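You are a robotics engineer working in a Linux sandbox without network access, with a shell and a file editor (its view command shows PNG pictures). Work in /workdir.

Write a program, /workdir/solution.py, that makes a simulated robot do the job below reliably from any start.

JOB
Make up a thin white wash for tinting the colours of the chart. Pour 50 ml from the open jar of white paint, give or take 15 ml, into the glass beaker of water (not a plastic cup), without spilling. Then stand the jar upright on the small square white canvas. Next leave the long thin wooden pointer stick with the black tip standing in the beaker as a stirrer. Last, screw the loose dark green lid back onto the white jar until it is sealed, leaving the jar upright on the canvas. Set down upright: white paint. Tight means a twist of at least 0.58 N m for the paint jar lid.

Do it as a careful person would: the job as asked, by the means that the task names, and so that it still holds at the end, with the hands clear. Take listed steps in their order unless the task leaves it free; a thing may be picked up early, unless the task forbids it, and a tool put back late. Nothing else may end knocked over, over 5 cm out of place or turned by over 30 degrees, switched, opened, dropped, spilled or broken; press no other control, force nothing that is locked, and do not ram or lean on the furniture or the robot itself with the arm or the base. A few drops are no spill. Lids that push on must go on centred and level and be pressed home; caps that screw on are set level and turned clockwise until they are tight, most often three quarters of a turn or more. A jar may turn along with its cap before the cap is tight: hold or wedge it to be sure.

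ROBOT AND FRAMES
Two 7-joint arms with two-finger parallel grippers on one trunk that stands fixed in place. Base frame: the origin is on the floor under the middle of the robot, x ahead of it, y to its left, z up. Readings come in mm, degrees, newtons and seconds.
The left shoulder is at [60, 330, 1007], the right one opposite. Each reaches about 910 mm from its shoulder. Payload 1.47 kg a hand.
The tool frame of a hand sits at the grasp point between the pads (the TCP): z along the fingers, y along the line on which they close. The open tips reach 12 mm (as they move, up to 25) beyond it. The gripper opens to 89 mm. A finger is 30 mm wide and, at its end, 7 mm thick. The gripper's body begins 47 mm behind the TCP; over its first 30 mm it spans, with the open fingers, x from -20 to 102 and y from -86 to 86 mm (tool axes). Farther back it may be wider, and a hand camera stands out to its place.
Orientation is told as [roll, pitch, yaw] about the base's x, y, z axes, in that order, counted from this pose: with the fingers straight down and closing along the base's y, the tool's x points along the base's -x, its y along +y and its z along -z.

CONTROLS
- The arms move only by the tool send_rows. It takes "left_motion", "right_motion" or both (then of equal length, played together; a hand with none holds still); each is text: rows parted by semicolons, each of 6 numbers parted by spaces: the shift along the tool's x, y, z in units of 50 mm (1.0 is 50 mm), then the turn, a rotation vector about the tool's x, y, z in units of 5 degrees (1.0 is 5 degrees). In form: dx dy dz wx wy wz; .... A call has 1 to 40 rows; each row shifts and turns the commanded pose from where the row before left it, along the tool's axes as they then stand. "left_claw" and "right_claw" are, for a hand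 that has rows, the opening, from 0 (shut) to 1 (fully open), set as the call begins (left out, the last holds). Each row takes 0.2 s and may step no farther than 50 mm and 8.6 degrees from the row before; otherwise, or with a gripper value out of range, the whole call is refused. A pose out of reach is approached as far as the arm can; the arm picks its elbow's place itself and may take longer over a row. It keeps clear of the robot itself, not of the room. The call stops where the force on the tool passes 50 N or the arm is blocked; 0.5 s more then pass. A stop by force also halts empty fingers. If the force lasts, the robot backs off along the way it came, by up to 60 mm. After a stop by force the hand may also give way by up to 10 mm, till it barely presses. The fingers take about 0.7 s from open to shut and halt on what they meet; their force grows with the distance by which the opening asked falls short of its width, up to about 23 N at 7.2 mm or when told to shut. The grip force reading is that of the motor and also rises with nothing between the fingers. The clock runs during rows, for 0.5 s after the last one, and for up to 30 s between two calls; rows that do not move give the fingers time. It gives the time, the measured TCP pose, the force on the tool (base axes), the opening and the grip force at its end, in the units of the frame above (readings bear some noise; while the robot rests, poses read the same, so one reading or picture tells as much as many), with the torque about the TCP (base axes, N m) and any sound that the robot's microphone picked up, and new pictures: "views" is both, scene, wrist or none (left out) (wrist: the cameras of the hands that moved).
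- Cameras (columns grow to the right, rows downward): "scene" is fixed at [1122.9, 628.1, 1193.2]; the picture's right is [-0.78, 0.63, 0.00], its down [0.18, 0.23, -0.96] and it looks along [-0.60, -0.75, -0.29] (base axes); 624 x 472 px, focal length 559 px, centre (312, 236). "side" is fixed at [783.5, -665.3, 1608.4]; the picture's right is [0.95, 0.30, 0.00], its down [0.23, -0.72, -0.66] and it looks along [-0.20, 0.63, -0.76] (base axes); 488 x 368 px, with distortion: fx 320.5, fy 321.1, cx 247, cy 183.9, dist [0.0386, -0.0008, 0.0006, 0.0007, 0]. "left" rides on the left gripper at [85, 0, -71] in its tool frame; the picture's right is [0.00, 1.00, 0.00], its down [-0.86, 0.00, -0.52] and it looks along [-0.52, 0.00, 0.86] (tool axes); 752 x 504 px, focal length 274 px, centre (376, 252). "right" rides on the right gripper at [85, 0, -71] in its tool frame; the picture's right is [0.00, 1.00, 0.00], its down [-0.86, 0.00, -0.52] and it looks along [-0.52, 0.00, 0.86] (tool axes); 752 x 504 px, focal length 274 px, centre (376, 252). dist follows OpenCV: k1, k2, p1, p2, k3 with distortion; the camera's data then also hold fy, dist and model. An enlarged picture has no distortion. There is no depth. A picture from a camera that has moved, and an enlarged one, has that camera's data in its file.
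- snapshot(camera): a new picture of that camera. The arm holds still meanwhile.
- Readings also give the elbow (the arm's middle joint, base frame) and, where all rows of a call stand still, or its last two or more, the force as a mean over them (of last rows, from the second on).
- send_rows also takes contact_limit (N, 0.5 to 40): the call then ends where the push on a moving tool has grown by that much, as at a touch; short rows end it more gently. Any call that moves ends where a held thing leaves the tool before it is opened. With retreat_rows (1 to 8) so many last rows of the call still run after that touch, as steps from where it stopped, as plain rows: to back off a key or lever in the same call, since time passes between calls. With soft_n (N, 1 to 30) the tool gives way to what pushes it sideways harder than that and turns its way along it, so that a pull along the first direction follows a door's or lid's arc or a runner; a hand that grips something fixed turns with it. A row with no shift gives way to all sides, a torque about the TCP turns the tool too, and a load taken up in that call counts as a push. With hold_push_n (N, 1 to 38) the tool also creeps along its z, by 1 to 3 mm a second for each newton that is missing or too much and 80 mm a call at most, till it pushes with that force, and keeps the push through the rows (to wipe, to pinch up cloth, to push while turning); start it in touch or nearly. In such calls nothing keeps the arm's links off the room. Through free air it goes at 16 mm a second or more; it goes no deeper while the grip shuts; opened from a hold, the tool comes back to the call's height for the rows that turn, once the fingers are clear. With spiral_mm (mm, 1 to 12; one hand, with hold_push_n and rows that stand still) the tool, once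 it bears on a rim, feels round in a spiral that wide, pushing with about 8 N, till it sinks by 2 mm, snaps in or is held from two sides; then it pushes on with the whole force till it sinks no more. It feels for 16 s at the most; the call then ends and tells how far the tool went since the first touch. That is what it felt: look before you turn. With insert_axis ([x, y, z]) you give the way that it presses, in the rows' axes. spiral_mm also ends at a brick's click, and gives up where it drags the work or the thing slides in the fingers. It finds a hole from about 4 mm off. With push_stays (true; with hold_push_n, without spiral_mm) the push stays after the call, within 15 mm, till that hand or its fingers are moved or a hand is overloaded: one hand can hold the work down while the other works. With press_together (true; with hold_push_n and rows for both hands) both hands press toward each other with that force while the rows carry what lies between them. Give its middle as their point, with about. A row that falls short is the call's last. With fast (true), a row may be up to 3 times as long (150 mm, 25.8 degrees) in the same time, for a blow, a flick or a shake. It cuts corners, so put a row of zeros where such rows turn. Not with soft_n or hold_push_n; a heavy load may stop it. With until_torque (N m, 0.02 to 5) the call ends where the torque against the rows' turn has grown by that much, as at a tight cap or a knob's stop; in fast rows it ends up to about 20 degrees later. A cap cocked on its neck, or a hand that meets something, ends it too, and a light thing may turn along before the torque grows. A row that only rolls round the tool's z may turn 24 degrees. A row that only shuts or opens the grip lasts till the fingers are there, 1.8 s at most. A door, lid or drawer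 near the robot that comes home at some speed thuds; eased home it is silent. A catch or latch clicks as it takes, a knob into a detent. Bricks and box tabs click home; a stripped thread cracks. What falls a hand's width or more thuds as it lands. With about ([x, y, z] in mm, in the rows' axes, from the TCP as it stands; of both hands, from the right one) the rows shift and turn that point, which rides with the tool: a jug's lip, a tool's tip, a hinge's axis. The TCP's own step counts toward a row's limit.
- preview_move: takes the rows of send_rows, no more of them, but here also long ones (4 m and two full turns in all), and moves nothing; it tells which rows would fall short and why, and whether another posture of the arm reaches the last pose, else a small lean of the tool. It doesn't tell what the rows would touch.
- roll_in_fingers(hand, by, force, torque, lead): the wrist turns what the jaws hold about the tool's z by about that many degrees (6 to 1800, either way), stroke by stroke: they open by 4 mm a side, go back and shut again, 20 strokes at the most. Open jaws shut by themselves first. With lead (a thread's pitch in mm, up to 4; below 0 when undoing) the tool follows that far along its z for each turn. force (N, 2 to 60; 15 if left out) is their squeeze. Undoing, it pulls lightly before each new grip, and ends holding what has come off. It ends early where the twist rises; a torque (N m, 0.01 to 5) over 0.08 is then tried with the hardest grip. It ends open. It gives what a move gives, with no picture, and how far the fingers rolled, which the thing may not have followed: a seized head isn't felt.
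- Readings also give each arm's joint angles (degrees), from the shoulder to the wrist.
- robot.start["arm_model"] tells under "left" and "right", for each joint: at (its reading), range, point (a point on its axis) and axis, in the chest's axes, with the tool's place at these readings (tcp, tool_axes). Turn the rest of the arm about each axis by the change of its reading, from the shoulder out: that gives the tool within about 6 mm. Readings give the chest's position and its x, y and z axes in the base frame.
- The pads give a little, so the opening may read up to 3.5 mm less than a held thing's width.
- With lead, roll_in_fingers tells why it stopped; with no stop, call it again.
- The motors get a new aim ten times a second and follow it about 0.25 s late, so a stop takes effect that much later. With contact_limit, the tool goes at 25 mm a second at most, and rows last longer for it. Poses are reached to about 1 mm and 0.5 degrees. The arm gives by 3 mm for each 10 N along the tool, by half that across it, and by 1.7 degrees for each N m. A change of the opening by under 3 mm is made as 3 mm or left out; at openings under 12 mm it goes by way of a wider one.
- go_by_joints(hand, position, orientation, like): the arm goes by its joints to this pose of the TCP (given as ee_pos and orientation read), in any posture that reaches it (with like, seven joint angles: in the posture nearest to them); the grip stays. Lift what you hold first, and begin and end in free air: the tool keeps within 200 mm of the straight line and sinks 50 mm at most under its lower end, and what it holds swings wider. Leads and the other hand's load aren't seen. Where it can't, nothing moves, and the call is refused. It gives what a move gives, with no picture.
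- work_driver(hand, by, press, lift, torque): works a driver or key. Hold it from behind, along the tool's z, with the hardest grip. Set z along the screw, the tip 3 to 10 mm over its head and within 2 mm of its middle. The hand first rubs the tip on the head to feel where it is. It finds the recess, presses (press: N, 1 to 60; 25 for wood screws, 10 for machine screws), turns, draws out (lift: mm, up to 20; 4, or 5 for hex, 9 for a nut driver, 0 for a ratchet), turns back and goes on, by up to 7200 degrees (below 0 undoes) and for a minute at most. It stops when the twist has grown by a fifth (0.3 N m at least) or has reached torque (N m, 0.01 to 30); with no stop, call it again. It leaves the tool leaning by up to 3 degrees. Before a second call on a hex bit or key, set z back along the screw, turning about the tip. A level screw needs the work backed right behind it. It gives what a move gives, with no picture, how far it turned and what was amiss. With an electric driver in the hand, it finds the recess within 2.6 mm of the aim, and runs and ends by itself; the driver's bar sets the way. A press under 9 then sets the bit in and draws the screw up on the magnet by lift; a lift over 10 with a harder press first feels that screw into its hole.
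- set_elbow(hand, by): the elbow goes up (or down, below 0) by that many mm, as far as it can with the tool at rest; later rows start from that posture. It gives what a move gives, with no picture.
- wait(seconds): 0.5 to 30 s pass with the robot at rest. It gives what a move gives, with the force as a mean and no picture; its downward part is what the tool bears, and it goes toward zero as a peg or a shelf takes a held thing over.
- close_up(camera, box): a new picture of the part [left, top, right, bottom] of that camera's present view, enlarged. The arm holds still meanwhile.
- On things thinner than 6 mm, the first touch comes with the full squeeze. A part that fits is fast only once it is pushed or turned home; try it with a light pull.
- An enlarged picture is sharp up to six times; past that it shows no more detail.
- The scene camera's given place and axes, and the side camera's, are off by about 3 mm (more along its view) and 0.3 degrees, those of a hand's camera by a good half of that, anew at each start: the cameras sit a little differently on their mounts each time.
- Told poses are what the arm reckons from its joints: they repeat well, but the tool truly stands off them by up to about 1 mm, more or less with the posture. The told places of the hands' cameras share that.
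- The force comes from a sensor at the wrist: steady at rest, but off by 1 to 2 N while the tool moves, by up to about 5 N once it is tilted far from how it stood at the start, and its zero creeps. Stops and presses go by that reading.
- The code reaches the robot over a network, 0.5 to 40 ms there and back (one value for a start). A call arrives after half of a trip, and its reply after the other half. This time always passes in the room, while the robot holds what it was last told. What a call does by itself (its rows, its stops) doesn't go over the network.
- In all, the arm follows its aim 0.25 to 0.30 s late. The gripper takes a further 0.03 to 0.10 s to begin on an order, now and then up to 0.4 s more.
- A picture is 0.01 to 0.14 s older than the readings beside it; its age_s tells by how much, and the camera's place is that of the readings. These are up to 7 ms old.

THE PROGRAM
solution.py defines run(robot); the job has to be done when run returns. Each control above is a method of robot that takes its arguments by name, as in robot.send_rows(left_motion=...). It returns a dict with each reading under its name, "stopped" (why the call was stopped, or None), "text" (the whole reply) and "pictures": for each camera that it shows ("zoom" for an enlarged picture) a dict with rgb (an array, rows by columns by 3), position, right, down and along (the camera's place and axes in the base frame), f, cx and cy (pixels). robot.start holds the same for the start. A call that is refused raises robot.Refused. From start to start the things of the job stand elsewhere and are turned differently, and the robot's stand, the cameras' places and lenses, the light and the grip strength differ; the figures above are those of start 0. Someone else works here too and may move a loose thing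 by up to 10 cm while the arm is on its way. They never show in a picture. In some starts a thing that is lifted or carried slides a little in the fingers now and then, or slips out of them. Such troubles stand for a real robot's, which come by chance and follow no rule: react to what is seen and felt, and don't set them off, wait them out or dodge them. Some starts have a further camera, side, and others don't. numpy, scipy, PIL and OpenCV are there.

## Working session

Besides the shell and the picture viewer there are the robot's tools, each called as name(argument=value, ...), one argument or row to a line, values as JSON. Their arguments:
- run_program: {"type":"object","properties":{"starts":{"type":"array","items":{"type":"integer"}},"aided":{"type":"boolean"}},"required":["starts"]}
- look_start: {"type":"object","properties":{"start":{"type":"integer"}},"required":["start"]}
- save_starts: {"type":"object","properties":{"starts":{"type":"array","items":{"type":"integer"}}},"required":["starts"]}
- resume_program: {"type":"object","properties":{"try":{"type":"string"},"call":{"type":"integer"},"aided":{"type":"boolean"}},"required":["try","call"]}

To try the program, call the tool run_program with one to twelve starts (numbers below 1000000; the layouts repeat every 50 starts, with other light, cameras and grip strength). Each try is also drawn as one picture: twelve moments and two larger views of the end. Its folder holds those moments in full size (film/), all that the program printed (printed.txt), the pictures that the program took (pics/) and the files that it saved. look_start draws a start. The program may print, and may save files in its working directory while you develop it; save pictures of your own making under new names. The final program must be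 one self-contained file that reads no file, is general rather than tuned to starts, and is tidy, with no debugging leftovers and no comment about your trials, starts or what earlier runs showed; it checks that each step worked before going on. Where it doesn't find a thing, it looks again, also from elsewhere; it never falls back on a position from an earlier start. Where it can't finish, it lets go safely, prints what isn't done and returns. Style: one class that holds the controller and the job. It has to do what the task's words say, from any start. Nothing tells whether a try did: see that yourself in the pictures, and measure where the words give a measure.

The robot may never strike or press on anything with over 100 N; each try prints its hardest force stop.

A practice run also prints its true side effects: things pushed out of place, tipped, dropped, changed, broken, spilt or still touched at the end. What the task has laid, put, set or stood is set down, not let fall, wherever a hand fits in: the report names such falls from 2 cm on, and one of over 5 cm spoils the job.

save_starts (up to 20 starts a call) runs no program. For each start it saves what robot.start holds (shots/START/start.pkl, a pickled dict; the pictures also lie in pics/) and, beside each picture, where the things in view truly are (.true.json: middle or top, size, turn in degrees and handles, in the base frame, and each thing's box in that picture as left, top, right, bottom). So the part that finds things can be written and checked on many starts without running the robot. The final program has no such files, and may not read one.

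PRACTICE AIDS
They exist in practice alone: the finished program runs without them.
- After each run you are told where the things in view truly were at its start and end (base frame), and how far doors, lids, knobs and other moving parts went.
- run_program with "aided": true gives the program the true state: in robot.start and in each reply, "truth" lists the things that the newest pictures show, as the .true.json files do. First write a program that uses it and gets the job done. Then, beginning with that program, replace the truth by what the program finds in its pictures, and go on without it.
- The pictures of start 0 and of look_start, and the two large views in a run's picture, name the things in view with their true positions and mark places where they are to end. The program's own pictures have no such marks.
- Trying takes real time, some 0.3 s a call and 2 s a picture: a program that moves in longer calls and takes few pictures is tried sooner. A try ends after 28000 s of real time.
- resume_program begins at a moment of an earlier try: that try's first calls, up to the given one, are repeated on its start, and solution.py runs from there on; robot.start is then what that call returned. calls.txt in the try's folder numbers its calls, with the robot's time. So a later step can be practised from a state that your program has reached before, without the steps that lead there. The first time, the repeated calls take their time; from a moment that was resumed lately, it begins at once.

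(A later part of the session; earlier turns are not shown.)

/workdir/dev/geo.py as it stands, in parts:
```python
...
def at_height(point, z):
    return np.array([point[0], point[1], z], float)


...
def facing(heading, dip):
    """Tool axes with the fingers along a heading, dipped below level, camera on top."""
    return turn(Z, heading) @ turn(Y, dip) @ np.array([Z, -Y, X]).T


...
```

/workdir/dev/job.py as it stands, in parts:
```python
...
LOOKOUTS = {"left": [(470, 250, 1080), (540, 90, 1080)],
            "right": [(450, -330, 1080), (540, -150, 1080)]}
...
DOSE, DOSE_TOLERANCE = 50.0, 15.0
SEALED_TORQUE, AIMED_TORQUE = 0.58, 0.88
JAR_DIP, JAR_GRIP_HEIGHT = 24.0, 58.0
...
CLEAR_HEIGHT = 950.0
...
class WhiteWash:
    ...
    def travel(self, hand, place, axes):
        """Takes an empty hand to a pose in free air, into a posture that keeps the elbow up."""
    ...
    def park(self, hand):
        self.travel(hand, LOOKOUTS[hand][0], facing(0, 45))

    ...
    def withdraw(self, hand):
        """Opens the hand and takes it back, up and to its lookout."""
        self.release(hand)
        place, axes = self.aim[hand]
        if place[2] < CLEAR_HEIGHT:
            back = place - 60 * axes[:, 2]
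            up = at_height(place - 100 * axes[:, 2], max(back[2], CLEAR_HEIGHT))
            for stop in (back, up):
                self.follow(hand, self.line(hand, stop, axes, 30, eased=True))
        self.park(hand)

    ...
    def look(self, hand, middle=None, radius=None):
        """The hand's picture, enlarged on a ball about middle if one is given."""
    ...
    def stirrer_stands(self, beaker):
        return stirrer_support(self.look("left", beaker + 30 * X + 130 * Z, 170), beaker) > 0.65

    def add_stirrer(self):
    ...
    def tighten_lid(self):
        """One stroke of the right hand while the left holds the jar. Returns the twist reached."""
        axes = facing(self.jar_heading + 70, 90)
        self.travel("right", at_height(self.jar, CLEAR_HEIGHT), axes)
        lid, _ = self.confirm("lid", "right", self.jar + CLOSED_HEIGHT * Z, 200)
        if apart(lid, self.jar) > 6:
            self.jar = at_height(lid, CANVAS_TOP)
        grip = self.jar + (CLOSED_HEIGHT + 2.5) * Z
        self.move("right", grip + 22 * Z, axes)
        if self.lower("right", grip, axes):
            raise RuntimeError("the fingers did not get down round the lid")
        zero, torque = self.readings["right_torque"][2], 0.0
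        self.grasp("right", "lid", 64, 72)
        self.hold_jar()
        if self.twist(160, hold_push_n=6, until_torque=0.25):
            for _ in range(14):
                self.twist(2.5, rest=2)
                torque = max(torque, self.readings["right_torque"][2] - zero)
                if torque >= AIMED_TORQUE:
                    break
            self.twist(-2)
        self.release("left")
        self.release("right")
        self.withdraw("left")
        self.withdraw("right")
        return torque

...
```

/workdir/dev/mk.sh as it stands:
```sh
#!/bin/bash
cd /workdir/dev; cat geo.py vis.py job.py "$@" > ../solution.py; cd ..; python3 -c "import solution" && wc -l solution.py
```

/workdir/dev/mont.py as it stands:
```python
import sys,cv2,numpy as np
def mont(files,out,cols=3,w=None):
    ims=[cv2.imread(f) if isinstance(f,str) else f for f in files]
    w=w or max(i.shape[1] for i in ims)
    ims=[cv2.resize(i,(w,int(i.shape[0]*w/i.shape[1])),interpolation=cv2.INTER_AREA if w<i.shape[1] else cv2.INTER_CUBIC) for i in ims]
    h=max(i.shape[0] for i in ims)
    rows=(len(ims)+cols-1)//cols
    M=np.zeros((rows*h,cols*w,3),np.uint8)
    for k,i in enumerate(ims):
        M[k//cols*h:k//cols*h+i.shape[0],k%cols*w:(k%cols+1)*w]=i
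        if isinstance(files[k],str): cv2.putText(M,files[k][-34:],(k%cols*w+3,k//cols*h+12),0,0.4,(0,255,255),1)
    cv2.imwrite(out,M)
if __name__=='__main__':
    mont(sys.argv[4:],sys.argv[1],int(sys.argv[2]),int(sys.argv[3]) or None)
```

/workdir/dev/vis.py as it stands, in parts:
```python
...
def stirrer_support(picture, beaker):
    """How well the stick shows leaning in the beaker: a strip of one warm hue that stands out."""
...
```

```bash
cd /workdir && cat > dev/lg.sh <<'E'
#!/bin/bash
# compact view of a log: lg.sh run from to
sed -n "${2:-1},${3:-9999}p" /workdir/runs/$1/log.txt | sed -E 's/^([0-9]+) [0-9.]+ /\1 /; s/, /,/g; s/<[a-z_]+<[a-z_]+ / /; s/the force on the tool changed.*/touch/; s/-?0\.0([],])/0\1/g' | cut -c1-170
E
cat runs/008_start0/printed.txt; bash dev/lg.sh 008_start0
```

```text
0 STEP close_jar state {'water': None,'poured': 0,'canvas_drawn': False,'jar': [697.8,-319.2,776.0],'jar_heading': -36.54,'lid_turn': 0.0}
1   SEE find_lid ('#1',[697.8,-319.2,906.5],60) -> ([699.8,-318.0,906.5],0,0.04) 0.2s
2   SEE find_jar ('#2',[640,-190,776.0],200) -> ([697.8,-319.2,776.0],57.0,0.84) 0.6s
3   SEE find_jar ('#3',[697.8,-319.2,776.0],70) -> ([697.8,-319.2,776.0],57.0,0.86) 0.4s
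4   SEE find_lid ('#4',[640,-190,781.5],200) -> ([622.8,-56.0,781.5],0,0.75) 0.4s
5   SEE find_lid ('#5',[622.8,-56.0,781.5],70) -> ([621.8,-55.0,781.5],0,0.72) 0.2s
6 travel R [621.6,-54.8,950.5] h61/d90 j [25,32,1,76,-1,72,-34] F [0.1,0.2,0.2] [-0.03,-0.01,-0.02] w 88.8
7   SEE find_lid ('#7',[621.8,-55.0,781.5],24) -> ([620.2,-57.2,781.5],0,0.59) 0.2s
8   SEE lid_is_overturned ('#8',[620.2,-57.2,781.5]) -> True 0.1s
9 move R [620.3,-57.5,805.7] h61/d90 j [24,40,2,87,-1,53,-34] F [0.1,0.1,0.2] [-0.01,0,-0.01] w 88.8
10 lower R [620.7,-57.4,782.8] h61/d90 j [24,42,2,88,-2,50,-34] F [0.2,0.3,-0.2] [-0.06,0.02,0] w 88.8
11 grasp R [620.8,-57.4,783.1] h61/d90 j [24,42,2,88,-1,50,-34] F [0.1,0.3,-0.1] [-0.05,0.02,0] w 68.3
12 release R [620.8,-57.4,783.1] h61/d90 j [24,42,2,88,-1,50,-34] F [0.1,0.1,0] [-0.01,0.01,0] w 88.3
13 move R [620.6,-57.7,782.8] h151/d90 j [12,44,18,88,-16,51,-116] F [0.2,0.2,0.1] [-0.03,0.02,-0.01] w 88.3
14 grasp R [620.4,-57.1,783.1] h151/d90 j [12,44,18,88,-16,51,-116] F [0,0,0] [0.01,0,-0.01] w 68.8
15 move R [619.9,-57.1,950.4] h151/d90 j [10,33,22,77,-12,73,-118] F [0.6,0.2,-0.1] [-0.02,0.07,-0.02] w 68.8
16 move R [620.3,-57.4,950.1] h98/d90 j [16,32,13,76,-7,72,-68] F [0.2,0,-0.2] [0.01,0.03,-0.01] w 68.8
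17 move R [620.4,-57.3,950.4] h45/d90 j [22,32,5,77,-3,72,-18] F [0.4,-0.1,-0.5] [0.01,0.05,0] w 68.8
18 move R [559.6,-12.2,1029.4] h45/d90 j [27,24,7,75,-3,81,-11] F [0.2,0.1,-0.2] [0,0.01,-0.01] w 68.8
19 move R [560.2,-11.7,1030.5] h90/d-0 j [-5,21,16,114,93,79,-90] F [1.8,-0.9,-1.7] [0.25,0,0.27] w 68.8
20 travel L [560.4,190,1029.7] h45/d90 j [14,8,2,97,0,75,61] F [-0.5,0,0.3] [0.02,-0.07,0.01] w 88.8
21 move L [560.2,89.9,1029.7] h90/d0 j [-4,19,3,115,89,90,1] F [-0.5,-1.4,0.2] [0.05,0.02,0.1] w 88.8
22 move L [560.1,11.9,1029.9] h90/d0 j [2,20,8,114,95,81,1] F [0.1,-1.0,-0.2] [-0.01,0.02,0] w 88.8
23 grasp L [559.9,12.1,1029.8] h90/d0 j [2,20,8,114,94,81,1] F [-0.1,-0.7,-0.1] [0.02,0.01,-0.14] w 68.3
24 release R [560.3,-12.0,1030.2] h90/d-0 j [-4,21,16,114,93,79,-90] F [1.7,-0.7,-1.5] [0.23,-0.01,0.25] w 88.8
25 move R [560.3,-90.3,1030] h90/d-0 j [-11,20,11,115,87,88,-89] F [2.0,-0.7,-1.4] [0.22,0,0.3] w 88.8
26 move R [560.2,-190.4,1030.1] h45/d90 j [6,8,10,97,-1,75,-28] F [0.2,0.3,-0.1] [-0.05,0.02,-0.01] w 88.8
27 travel R [450,-329.7,1079.5] h-0/d45 j [0,-49,0,158,0,26,0] F [1.8,-1.2,0.7] [0.13,0.26,0.12] w 88.8
28 move L [560,12.3,1030] h45/d90 j [31,24,2,75,-1,81,78] F [-0.4,-0.3,-0.5] [0.06,-0.05,0.02] w 68.3
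29 move L [560.2,0.3,949.5] h45/d90 j [32,26,2,85,-1,69,79] F [-0.3,0.1,-0.1] [0,-0.04,0.03] w 68.1
30 move L [559.8,0.5,805.6] h45/d90 j [34,35,-1,95,1,50,78] F [-0.1,-0.3,-0.3] [0.06,-0.01,0.01] w 68.1
31 lower L [560.5,0.2,785.2] h45/d90 j [34,37,-1,96,1,47,78] F [-0.5,0.3,-0.4] [-0.04,-0.06,0.03] w 68.1
31   TEXT ["stopped in row 12 (left hand): touch
32 release L [560.4,0.1,785.2] h45/d90 j [34,37,-1,95,1,47,78] F [-0.5,0.3,-0.4] [-0.04,-0.06,0.03] w 88.8
33 withdraw L [560.1,0.7,845.6] h45/d90 j [34,32,-1,94,1,54,78] F [-0.2,-0.2,-0.5] [0.04,-0.01,0.03] w 88.8
34 withdraw L [560.2,0.5,950.6] h45/d90 j [34,26,-1,85,0,69,78] F [-0.1,-0.4,-0.5] [0.06,0,0.02] w 88.8
35 travel L [469.1,249.9,1079.9] h-0/d45 j [14,-41,-1,153,-23,26,30] F [0,-0.8,0.2] [0.09,0.04,0.11] w 88.8
36   SEE find_lid ('#36',[640,-190,781.5],200) -> ([562.8,4.8,781.5],0,0.78) 0.3s
37   SEE find_lid ('#37',[562.8,4.8,781.5],70) -> ([562.5,5.0,781.5],0,0.77) 0.2s
38 travel R [562.4,5.3,950.1] h68/d90 j [33,27,1,83,0,70,-34] F [0.2,0.7,-0.1] [-0.08,0.01,-0.01] w 88.8
39   SEE find_lid ('#39',[562.5,5.0,781.5],24) -> ([561.5,1.8,781.5],0,0.57) 0.1s
40   SEE lid_is_overturned ('#40',[561.5,1.8,781.5]) -> False 0.0s
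41 move R [561.2,1.7,805.6] h68/d90 j [32,36,1,94,-1,50,-33] F [0.3,0.5,0.2] [-0.08,0.04,-0.01] w 88.8
42 lower R [561.3,1.9,782.7] h68/d90 j [32,38,1,95,-1,47,-33] F [0.3,0.5,0.2] [-0.07,0.03,-0.01] w 88.8
43 grasp R [561.4,1.9,782.8] h68/d90 j [32,38,1,95,-1,47,-33] F [0.3,0.3,-0.1] [-0.05,0.02,0] w 67.6
44 release R [561.3,1.9,782.7] h68/d90 j [32,38,1,95,-1,47,-33] F [0.2,0.3,-0.5] [-0.05,0.02,0] w 88.8
45 move R [561.6,2.1,783.4] h157/d90 j [18,40,18,94,-16,48,-114] F [0.1,0.3,0] [-0.04,0.01,-0.01] w 88.8
46 grasp R [561.6,2.1,783.3] h157/d90 j [18,40,18,94,-16,49,-114] F [0,0.2,0] [-0.03,-0.01,-0.01] w 68.8
47 move R [561.3,1.9,950.3] h157/d90 j [17,28,22,84,-11,70,-117] F [0.3,0.2,-0.5] [-0.03,0.04,0] w 68.8
48 move R [561.5,1.7,949.8] h121/d90 j [21,28,17,84,-8,70,-82] F [0.4,0.2,-0.1] [-0.03,0.06,-0.01] w 68.8
49 move R [560.9,1.5,949.7] h84/d90 j [25,27,11,84,-5,70,-47] F [0,0.4,-0.1] [-0.05,-0.01,0] w 68.8
50 move R [690.5,-381.3,950.2] h84/d90 j [-4,34,-1,73,0,73,-88] F [0.2,0.3,-0.5] [-0.04,0.03,-0.02] w 68.8
51   SEE fit lid_support [1.2,0.2,4.5] 0.53
51   SEE fit mouth_support [0.2,-1.2,0] 0.51
52 move R [696.2,-320.3,950.3] h84/d90 j [0,35,1,72,-1,74,-82] F [0.4,0.4,-0.1] [-0.05,0.05,-0.01] w 68.8
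53 move R [696.0,-321.3,933.0] h84/d90 j [0,35,1,74,-1,71,-82] F [0,0.4,-0.4] [-0.06,0,-0.01] w 68.8
54 lower R [696.5,-321.2,907.7] h84/d90 j [0,36,1,76,-1,68,-82] F [0.5,0.7,0.8] [-0.09,0.13,-0.01] w 68.8
54   TEXT ["stopped in row 13 (right hand): touch
55 start_lid<close_jar R [697.0,-321.2,907.4] h84/d90 j [0,36,1,76,-1,68,-82] F [-1.0,-0.2,9.1] [-0.05,0.45,0.01] w 68.8
56 twist R [698.3,-320.8,905.9] h-46/d90 j [15,38,-20,76,14,68,40] F [-1.2,1.0,9.3] [-0.13,0,0.04] w 68.8
57 release R [698.2,-320.7,906.1] h-46/d90 j [15,38,-20,76,13,68,40] F [0,0.3,-0.2] [-0.04,-0.01,-0.01] w 88.8
58 move R [694.6,-322.1,941.4] h-46/d90 j [14,36,-20,73,13,73,40] F [0.2,0.2,0] [-0.04,0.04,-0.01] w 88.8
59 move R [696.7,-320.7,950.1] h-46/d90 j [14,36,-21,72,12,74,41] F [-0.1,0.7,-0.3] [-0.09,-0.01,-0.01] w 88.8
60 travel R [696.2,-320.8,950.3] h34/d90 j [1,35,0,71,0,74,-32] F [0.2,0.5,-0.3] [-0.07,0.02,-0.01] w 88.8
61   SEE find_lid ('#61',[696.5,-321.2,906.5],24) -> ([699.5,-321.2,906.5],0,0.62) 0.2s
62 move R [696.2,-321.7,931.2] h33/d90 j [1,35,0,74,0,71,-32] F [0.1,0.2,-0.6] [-0.04,0,-0.01] w 88.8
63 lower R [696.7,-321.2,908.8] h33/d90 j [1,36,0,76,0,68,-32] F [0.4,0.4,0.2] [-0.05,0.05,0] w 88.8
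64 grasp R [696.6,-321.3,909.8] h33/d90 j [1,36,0,76,0,68,-32] F [0.4,0.1,0] [-0.01,0.05,-0.01] w 68.8
65 travel L [616.4,-262.0,887.7] h-36/d-2 j [48,54,3,81,-163,48,166] F [-0.3,-1.4,-0.1] [-0.01,0.02,0.21] w 88.8
66 move L [629.0,-271.0,835.8] h-36/d-2 j [47,63,3,73,-164,49,166] F [0.2,-1.5,0] [0,0.02,0.18] w 88.8
67 move L [676.6,-306.2,836.0] h-36/d-2 j [46,83,5,36,-162,32,159] F [0.2,-1.5,0.4] [0.03,0.07,0.17] w 88.8
68 grasp L [676.4,-306.4,836.1] h-36/d-2 j [46,83,5,36,-162,32,159] F [-0.5,-1.4,0.1] [0.01,0.04,0.23] w 71.5
69 twist R [697.6,-319.5,908.2] h-88/d90 j [15,38,-20,76,13,68,82] F [0.6,1.3,0.8] [-0.13,-0.05,-0.44] w 68.8
69   TEXT ['stopped in row 22 (right hand): the torque grew by the amount asked; the commanded pose is now the measured one']
70 twist R [697.7,-319.7,907.8] h-89/d90 j [15,38,-20,76,13,68,83] F [2.0,-0.2,1.3] [-0.05,0.14,0.23] w 68.8
71 twist R [697.5,-320,908.0] h-91/d90 j [15,38,-21,76,13,68,84] F [-1.2,-0.7,1.3] [-0.08,-0.04,0.47] w 68.8
72 twist R [697.6,-319.9,907.8] h-93/d90 j [16,38,-21,76,14,68,87] F [-1.2,-0.4,1.4] [-0.07,0.04,0.57] w 68.8
73 twist R [697.6,-320,907.8] h-95/d90 j [16,38,-22,76,14,69,89] F [0.5,-0.6,-0.4] [-0.12,-0.1,0.61] w 68.8
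74 twist R [698.0,-319.8,907.7] h-98/d90 j [16,38,-22,76,14,69,91] F [-0.4,-1.9,-0.1] [-0.05,0.11,0.74] w 68.8
75 twist R [697.7,-319.4,907.8] h-101/d90 j [16,38,-22,76,14,68,94] F [1.2,-1.1,0] [-0.04,0.02,0.75] w 68.8
76 twist R [697.9,-319.5,907.8] h-103/d90 j [17,38,-23,76,15,68,96] F [2.4,-0.8,-0.2] [-0.04,0.07,0.66] w 68.8
77 twist R [698.0,-319.3,907.9] h-106/d90 j [17,38,-23,76,15,68,98] F [1.4,0,0.8] [-0.06,0.11,0.64] w 68.3
78 twist R [698.7,-318.5,908.1] h-108/d90 j [17,38,-24,76,16,69,101] F [3.4,0.5,0.5] [-0.12,-0.05,0.72] w 68.1
79 twist R [698.8,-319.4,907.8] h-111/d90 j [17,38,-24,76,16,68,103] F [4.9,0,0.1] [-0.02,-0.04,0.7] w 68.1
80 twist R [698.9,-319.0,908.0] h-113/d89 j [18,38,-24,76,16,68,105] F [5.3,0.4,0.7] [-0.18,0.01,0.79] w 68.1
81 twist R [699.2,-319.3,908.2] h-115/d89 j [18,38,-25,76,16,68,108] F [6.2,0.1,-0.4] [-0.15,-0.19,0.86] w 68.1
82 twist R [699.5,-319.8,908.6] h-118/d89 j [18,38,-25,76,16,68,110] F [7.0,-1.0,-0.1] [-0.11,-0.17,0.77] w 68.1
83 twist R [699.3,-320.1,908.8] h-120/d89 j [19,38,-26,76,17,68,112] F [7.1,-1.2,0] [-0.19,-0.14,1.0] w 68.1
84 twist R [699.5,-319.5,908.8] h-119/d89 j [19,38,-26,76,16,68,111] F [7.4,-0.1,-0.1] [-0.02,-0.24,0.48] w 68.1
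85 release L [672.6,-308.2,835.3] h-39/d-2 j [46,82,4,37,-166,32,163] F [-0.3,-1.6,0.2] [0.02,0.05,0.23] w 88.8
86 release R [698.0,-319.3,907.3] h-120/d90 j [18,38,-26,76,17,69,112] F [0.4,0.2,0] [-0.03,0.06,0] w 88.8
87 release L [672.6,-308.2,835.5] h-39/d-2 j [46,82,4,37,-166,32,163] F [0.1,-1.2,0] [0.01,0.03,0.15] w 88.8
88 withdraw L [627.4,-270.3,833.1] h-37/d-2 j [47,63,4,73,-165,50,167] F [0.3,-1.8,0.4] [0.05,0.06,0.2] w 88.8
89 withdraw L [595.3,-245.7,949.4] h-39/d-2 j [46,42,4,91,-166,46,167] F [-0.2,-1.1,0.1] [0.02,0.04,0.16] w 88.8
90 travel L [470,250.2,1080.1] h0/d45 j [14,-41,-1,153,-23,26,30] F [-0.5,-0.9,-0.4] [0.1,-0.08,0.12] w 88.8
91 release R [697.8,-319.4,907.5] h-120/d90 j [19,38,-26,76,17,69,112] F [0.5,0.5,0.1] [-0.06,0.08,-0.01] w 88.8
92 withdraw R [697.3,-319.7,967.7] h-120/d90 j [18,37,-26,69,16,77,113] F [0.3,0.4,-0.3] [-0.05,0.05,0] w 88.8
93 withdraw R [697.5,-319.3,967.1] h-120/d90 j [18,37,-26,69,16,77,113] F [0.4,0.6,-0.2] [-0.08,0.06,-0.01] w 88.8
94 travel R [450.1,-329.9,1079.3] h-0/d45 j [0,-49,0,158,-1,26,1] F [2.5,-1.1,0.9] [0.13,0.36,0.11] w 88.8
95   SEE find_lid ('#95',[696.5,-321.2,906.5],24) -> ([695.5,-325.7,906.5],0,0.9) 0.2s
95 END real 815.65 turn 276.96
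```

View /workdir/runs/008_start0/film.png

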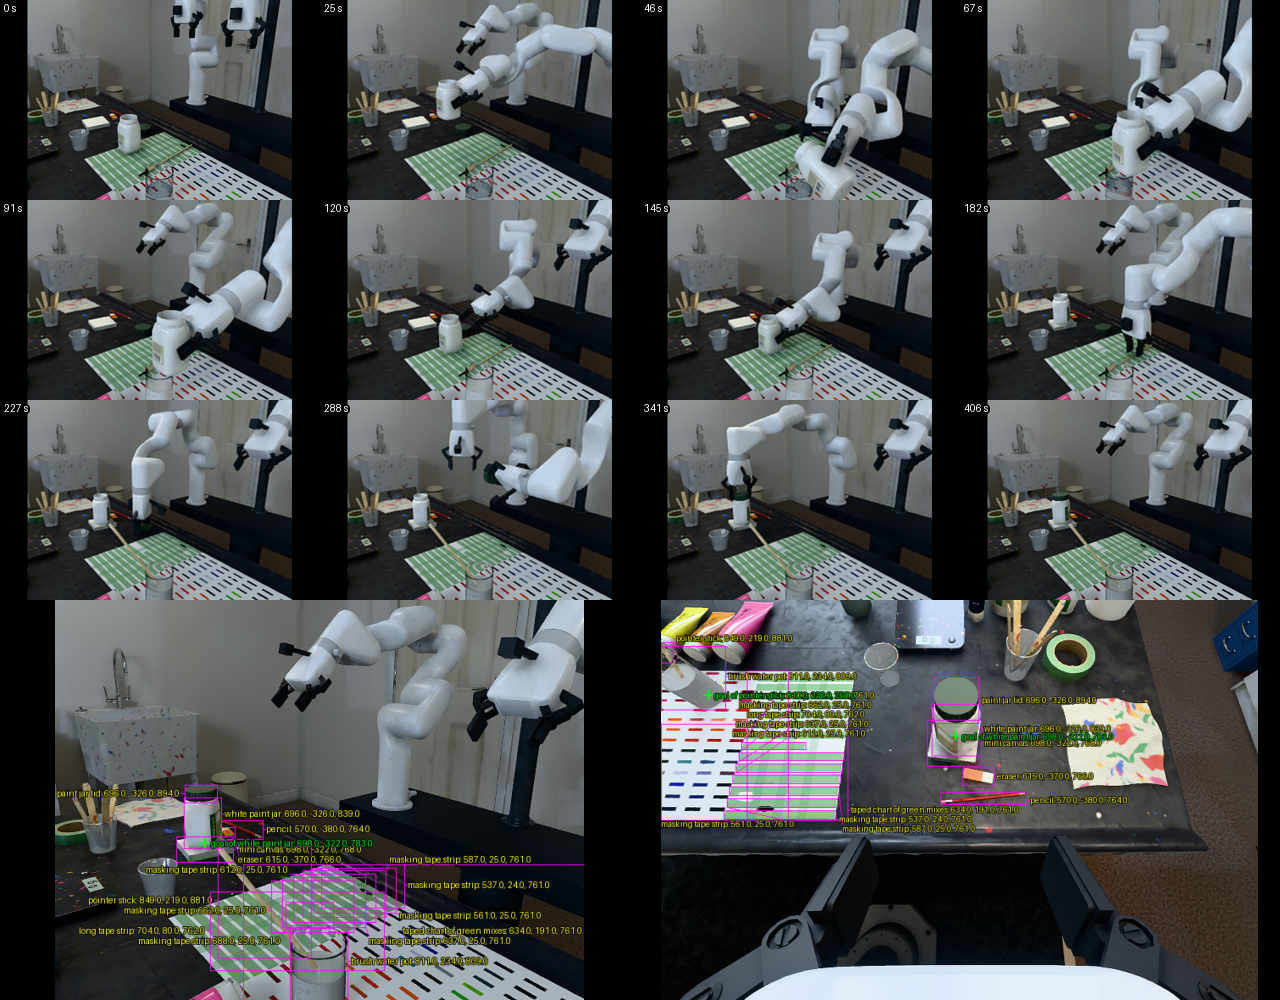

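```bash
cd /workdir && grep -h stirrer_support runs/007_start3/log.txt; python3 dev/mont.py v/a.png 4 470 runs/007_start0/im170.png runs/007_start5/im120.png runs/007_start13/im141.png runs/007_start3/im122.png
```

```text
90 99.6   SEE stirrer_support ('#90', [680.0, 358.0, 760.5]) -> 0.35 0.0s
122 151.8   SEE stirrer_support ('#122', [679.0, 358.0, 760.5]) -> 1.0 0.0s
```

View /workdir/v/a.png

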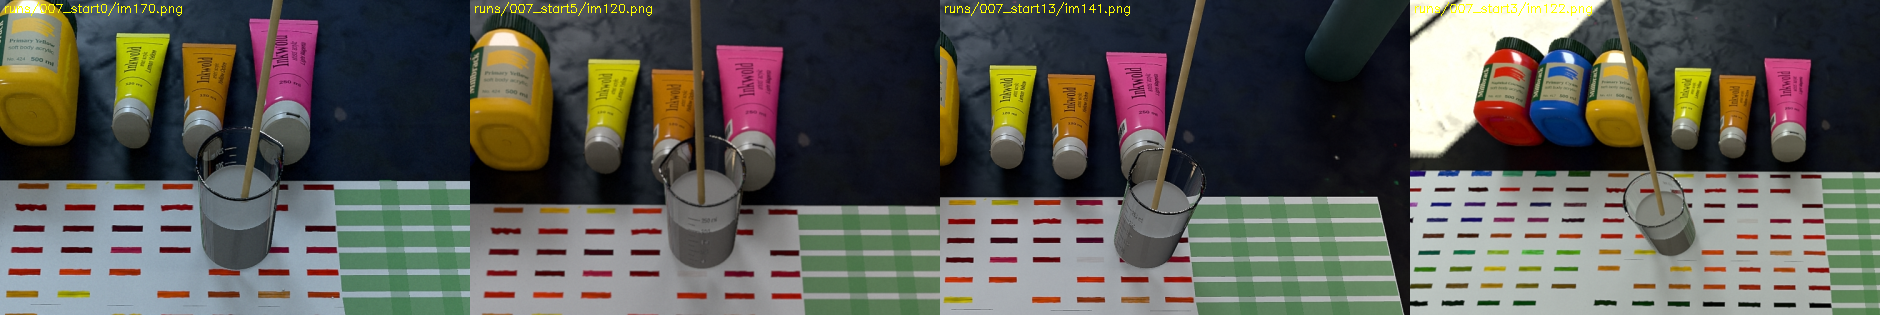

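```bash
cd /workdir && python3 - <<'E'
s=open('dev/job.py').read()
s=s.replace('''        return stirrer_support(self.look("left", beaker + 30 * X + 130 * Z, 170), beaker) > 0.65
''','''        self.travel("left", LOOKOUTS["left"][0] + 70 * X, facing(0, 30))
        support = stirrer_support(self.look("left", beaker + 30 * X + 130 * Z, 170), beaker)
        self.park("left")
        return support > 0.65
''')
s=s.replace('''        zero, torque = self.readings["right_torque"][2], 0.0
''','''        zero, last, torque = self.readings["right_torque"][2], 0.0, 0.0
''')
s=s.replace('''                torque = max(torque, self.readings["right_torque"][2] - zero)
''','''                reading = self.readings["right_torque"][2] - zero
                torque, last = max(torque, min(last, reading)), reading  # a lone peak does not count
''')
s=s.replace("SEALED_TORQUE, AIMED_TORQUE = 0.58, 0.88","SEALED_TORQUE, AIMED_TORQUE = 0.58, 0.76")
s=s.replace('''            back = place - 60 * axes[:, 2]
            up = at_height(place - 100 * axes[:, 2], max(back[2], CLEAR_HEIGHT))
            for stop in (back, up):
''','''            back, away = place - 60 * axes[:, 2], place - 100 * axes[:, 2]
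            for stop in (back, at_height(away, max(away[2], CLEAR_HEIGHT))):
''')
open('dev/job.py','w').write(s)
E
bash dev/mk.sh dbg.py
```

```text
1118 solution.py
```

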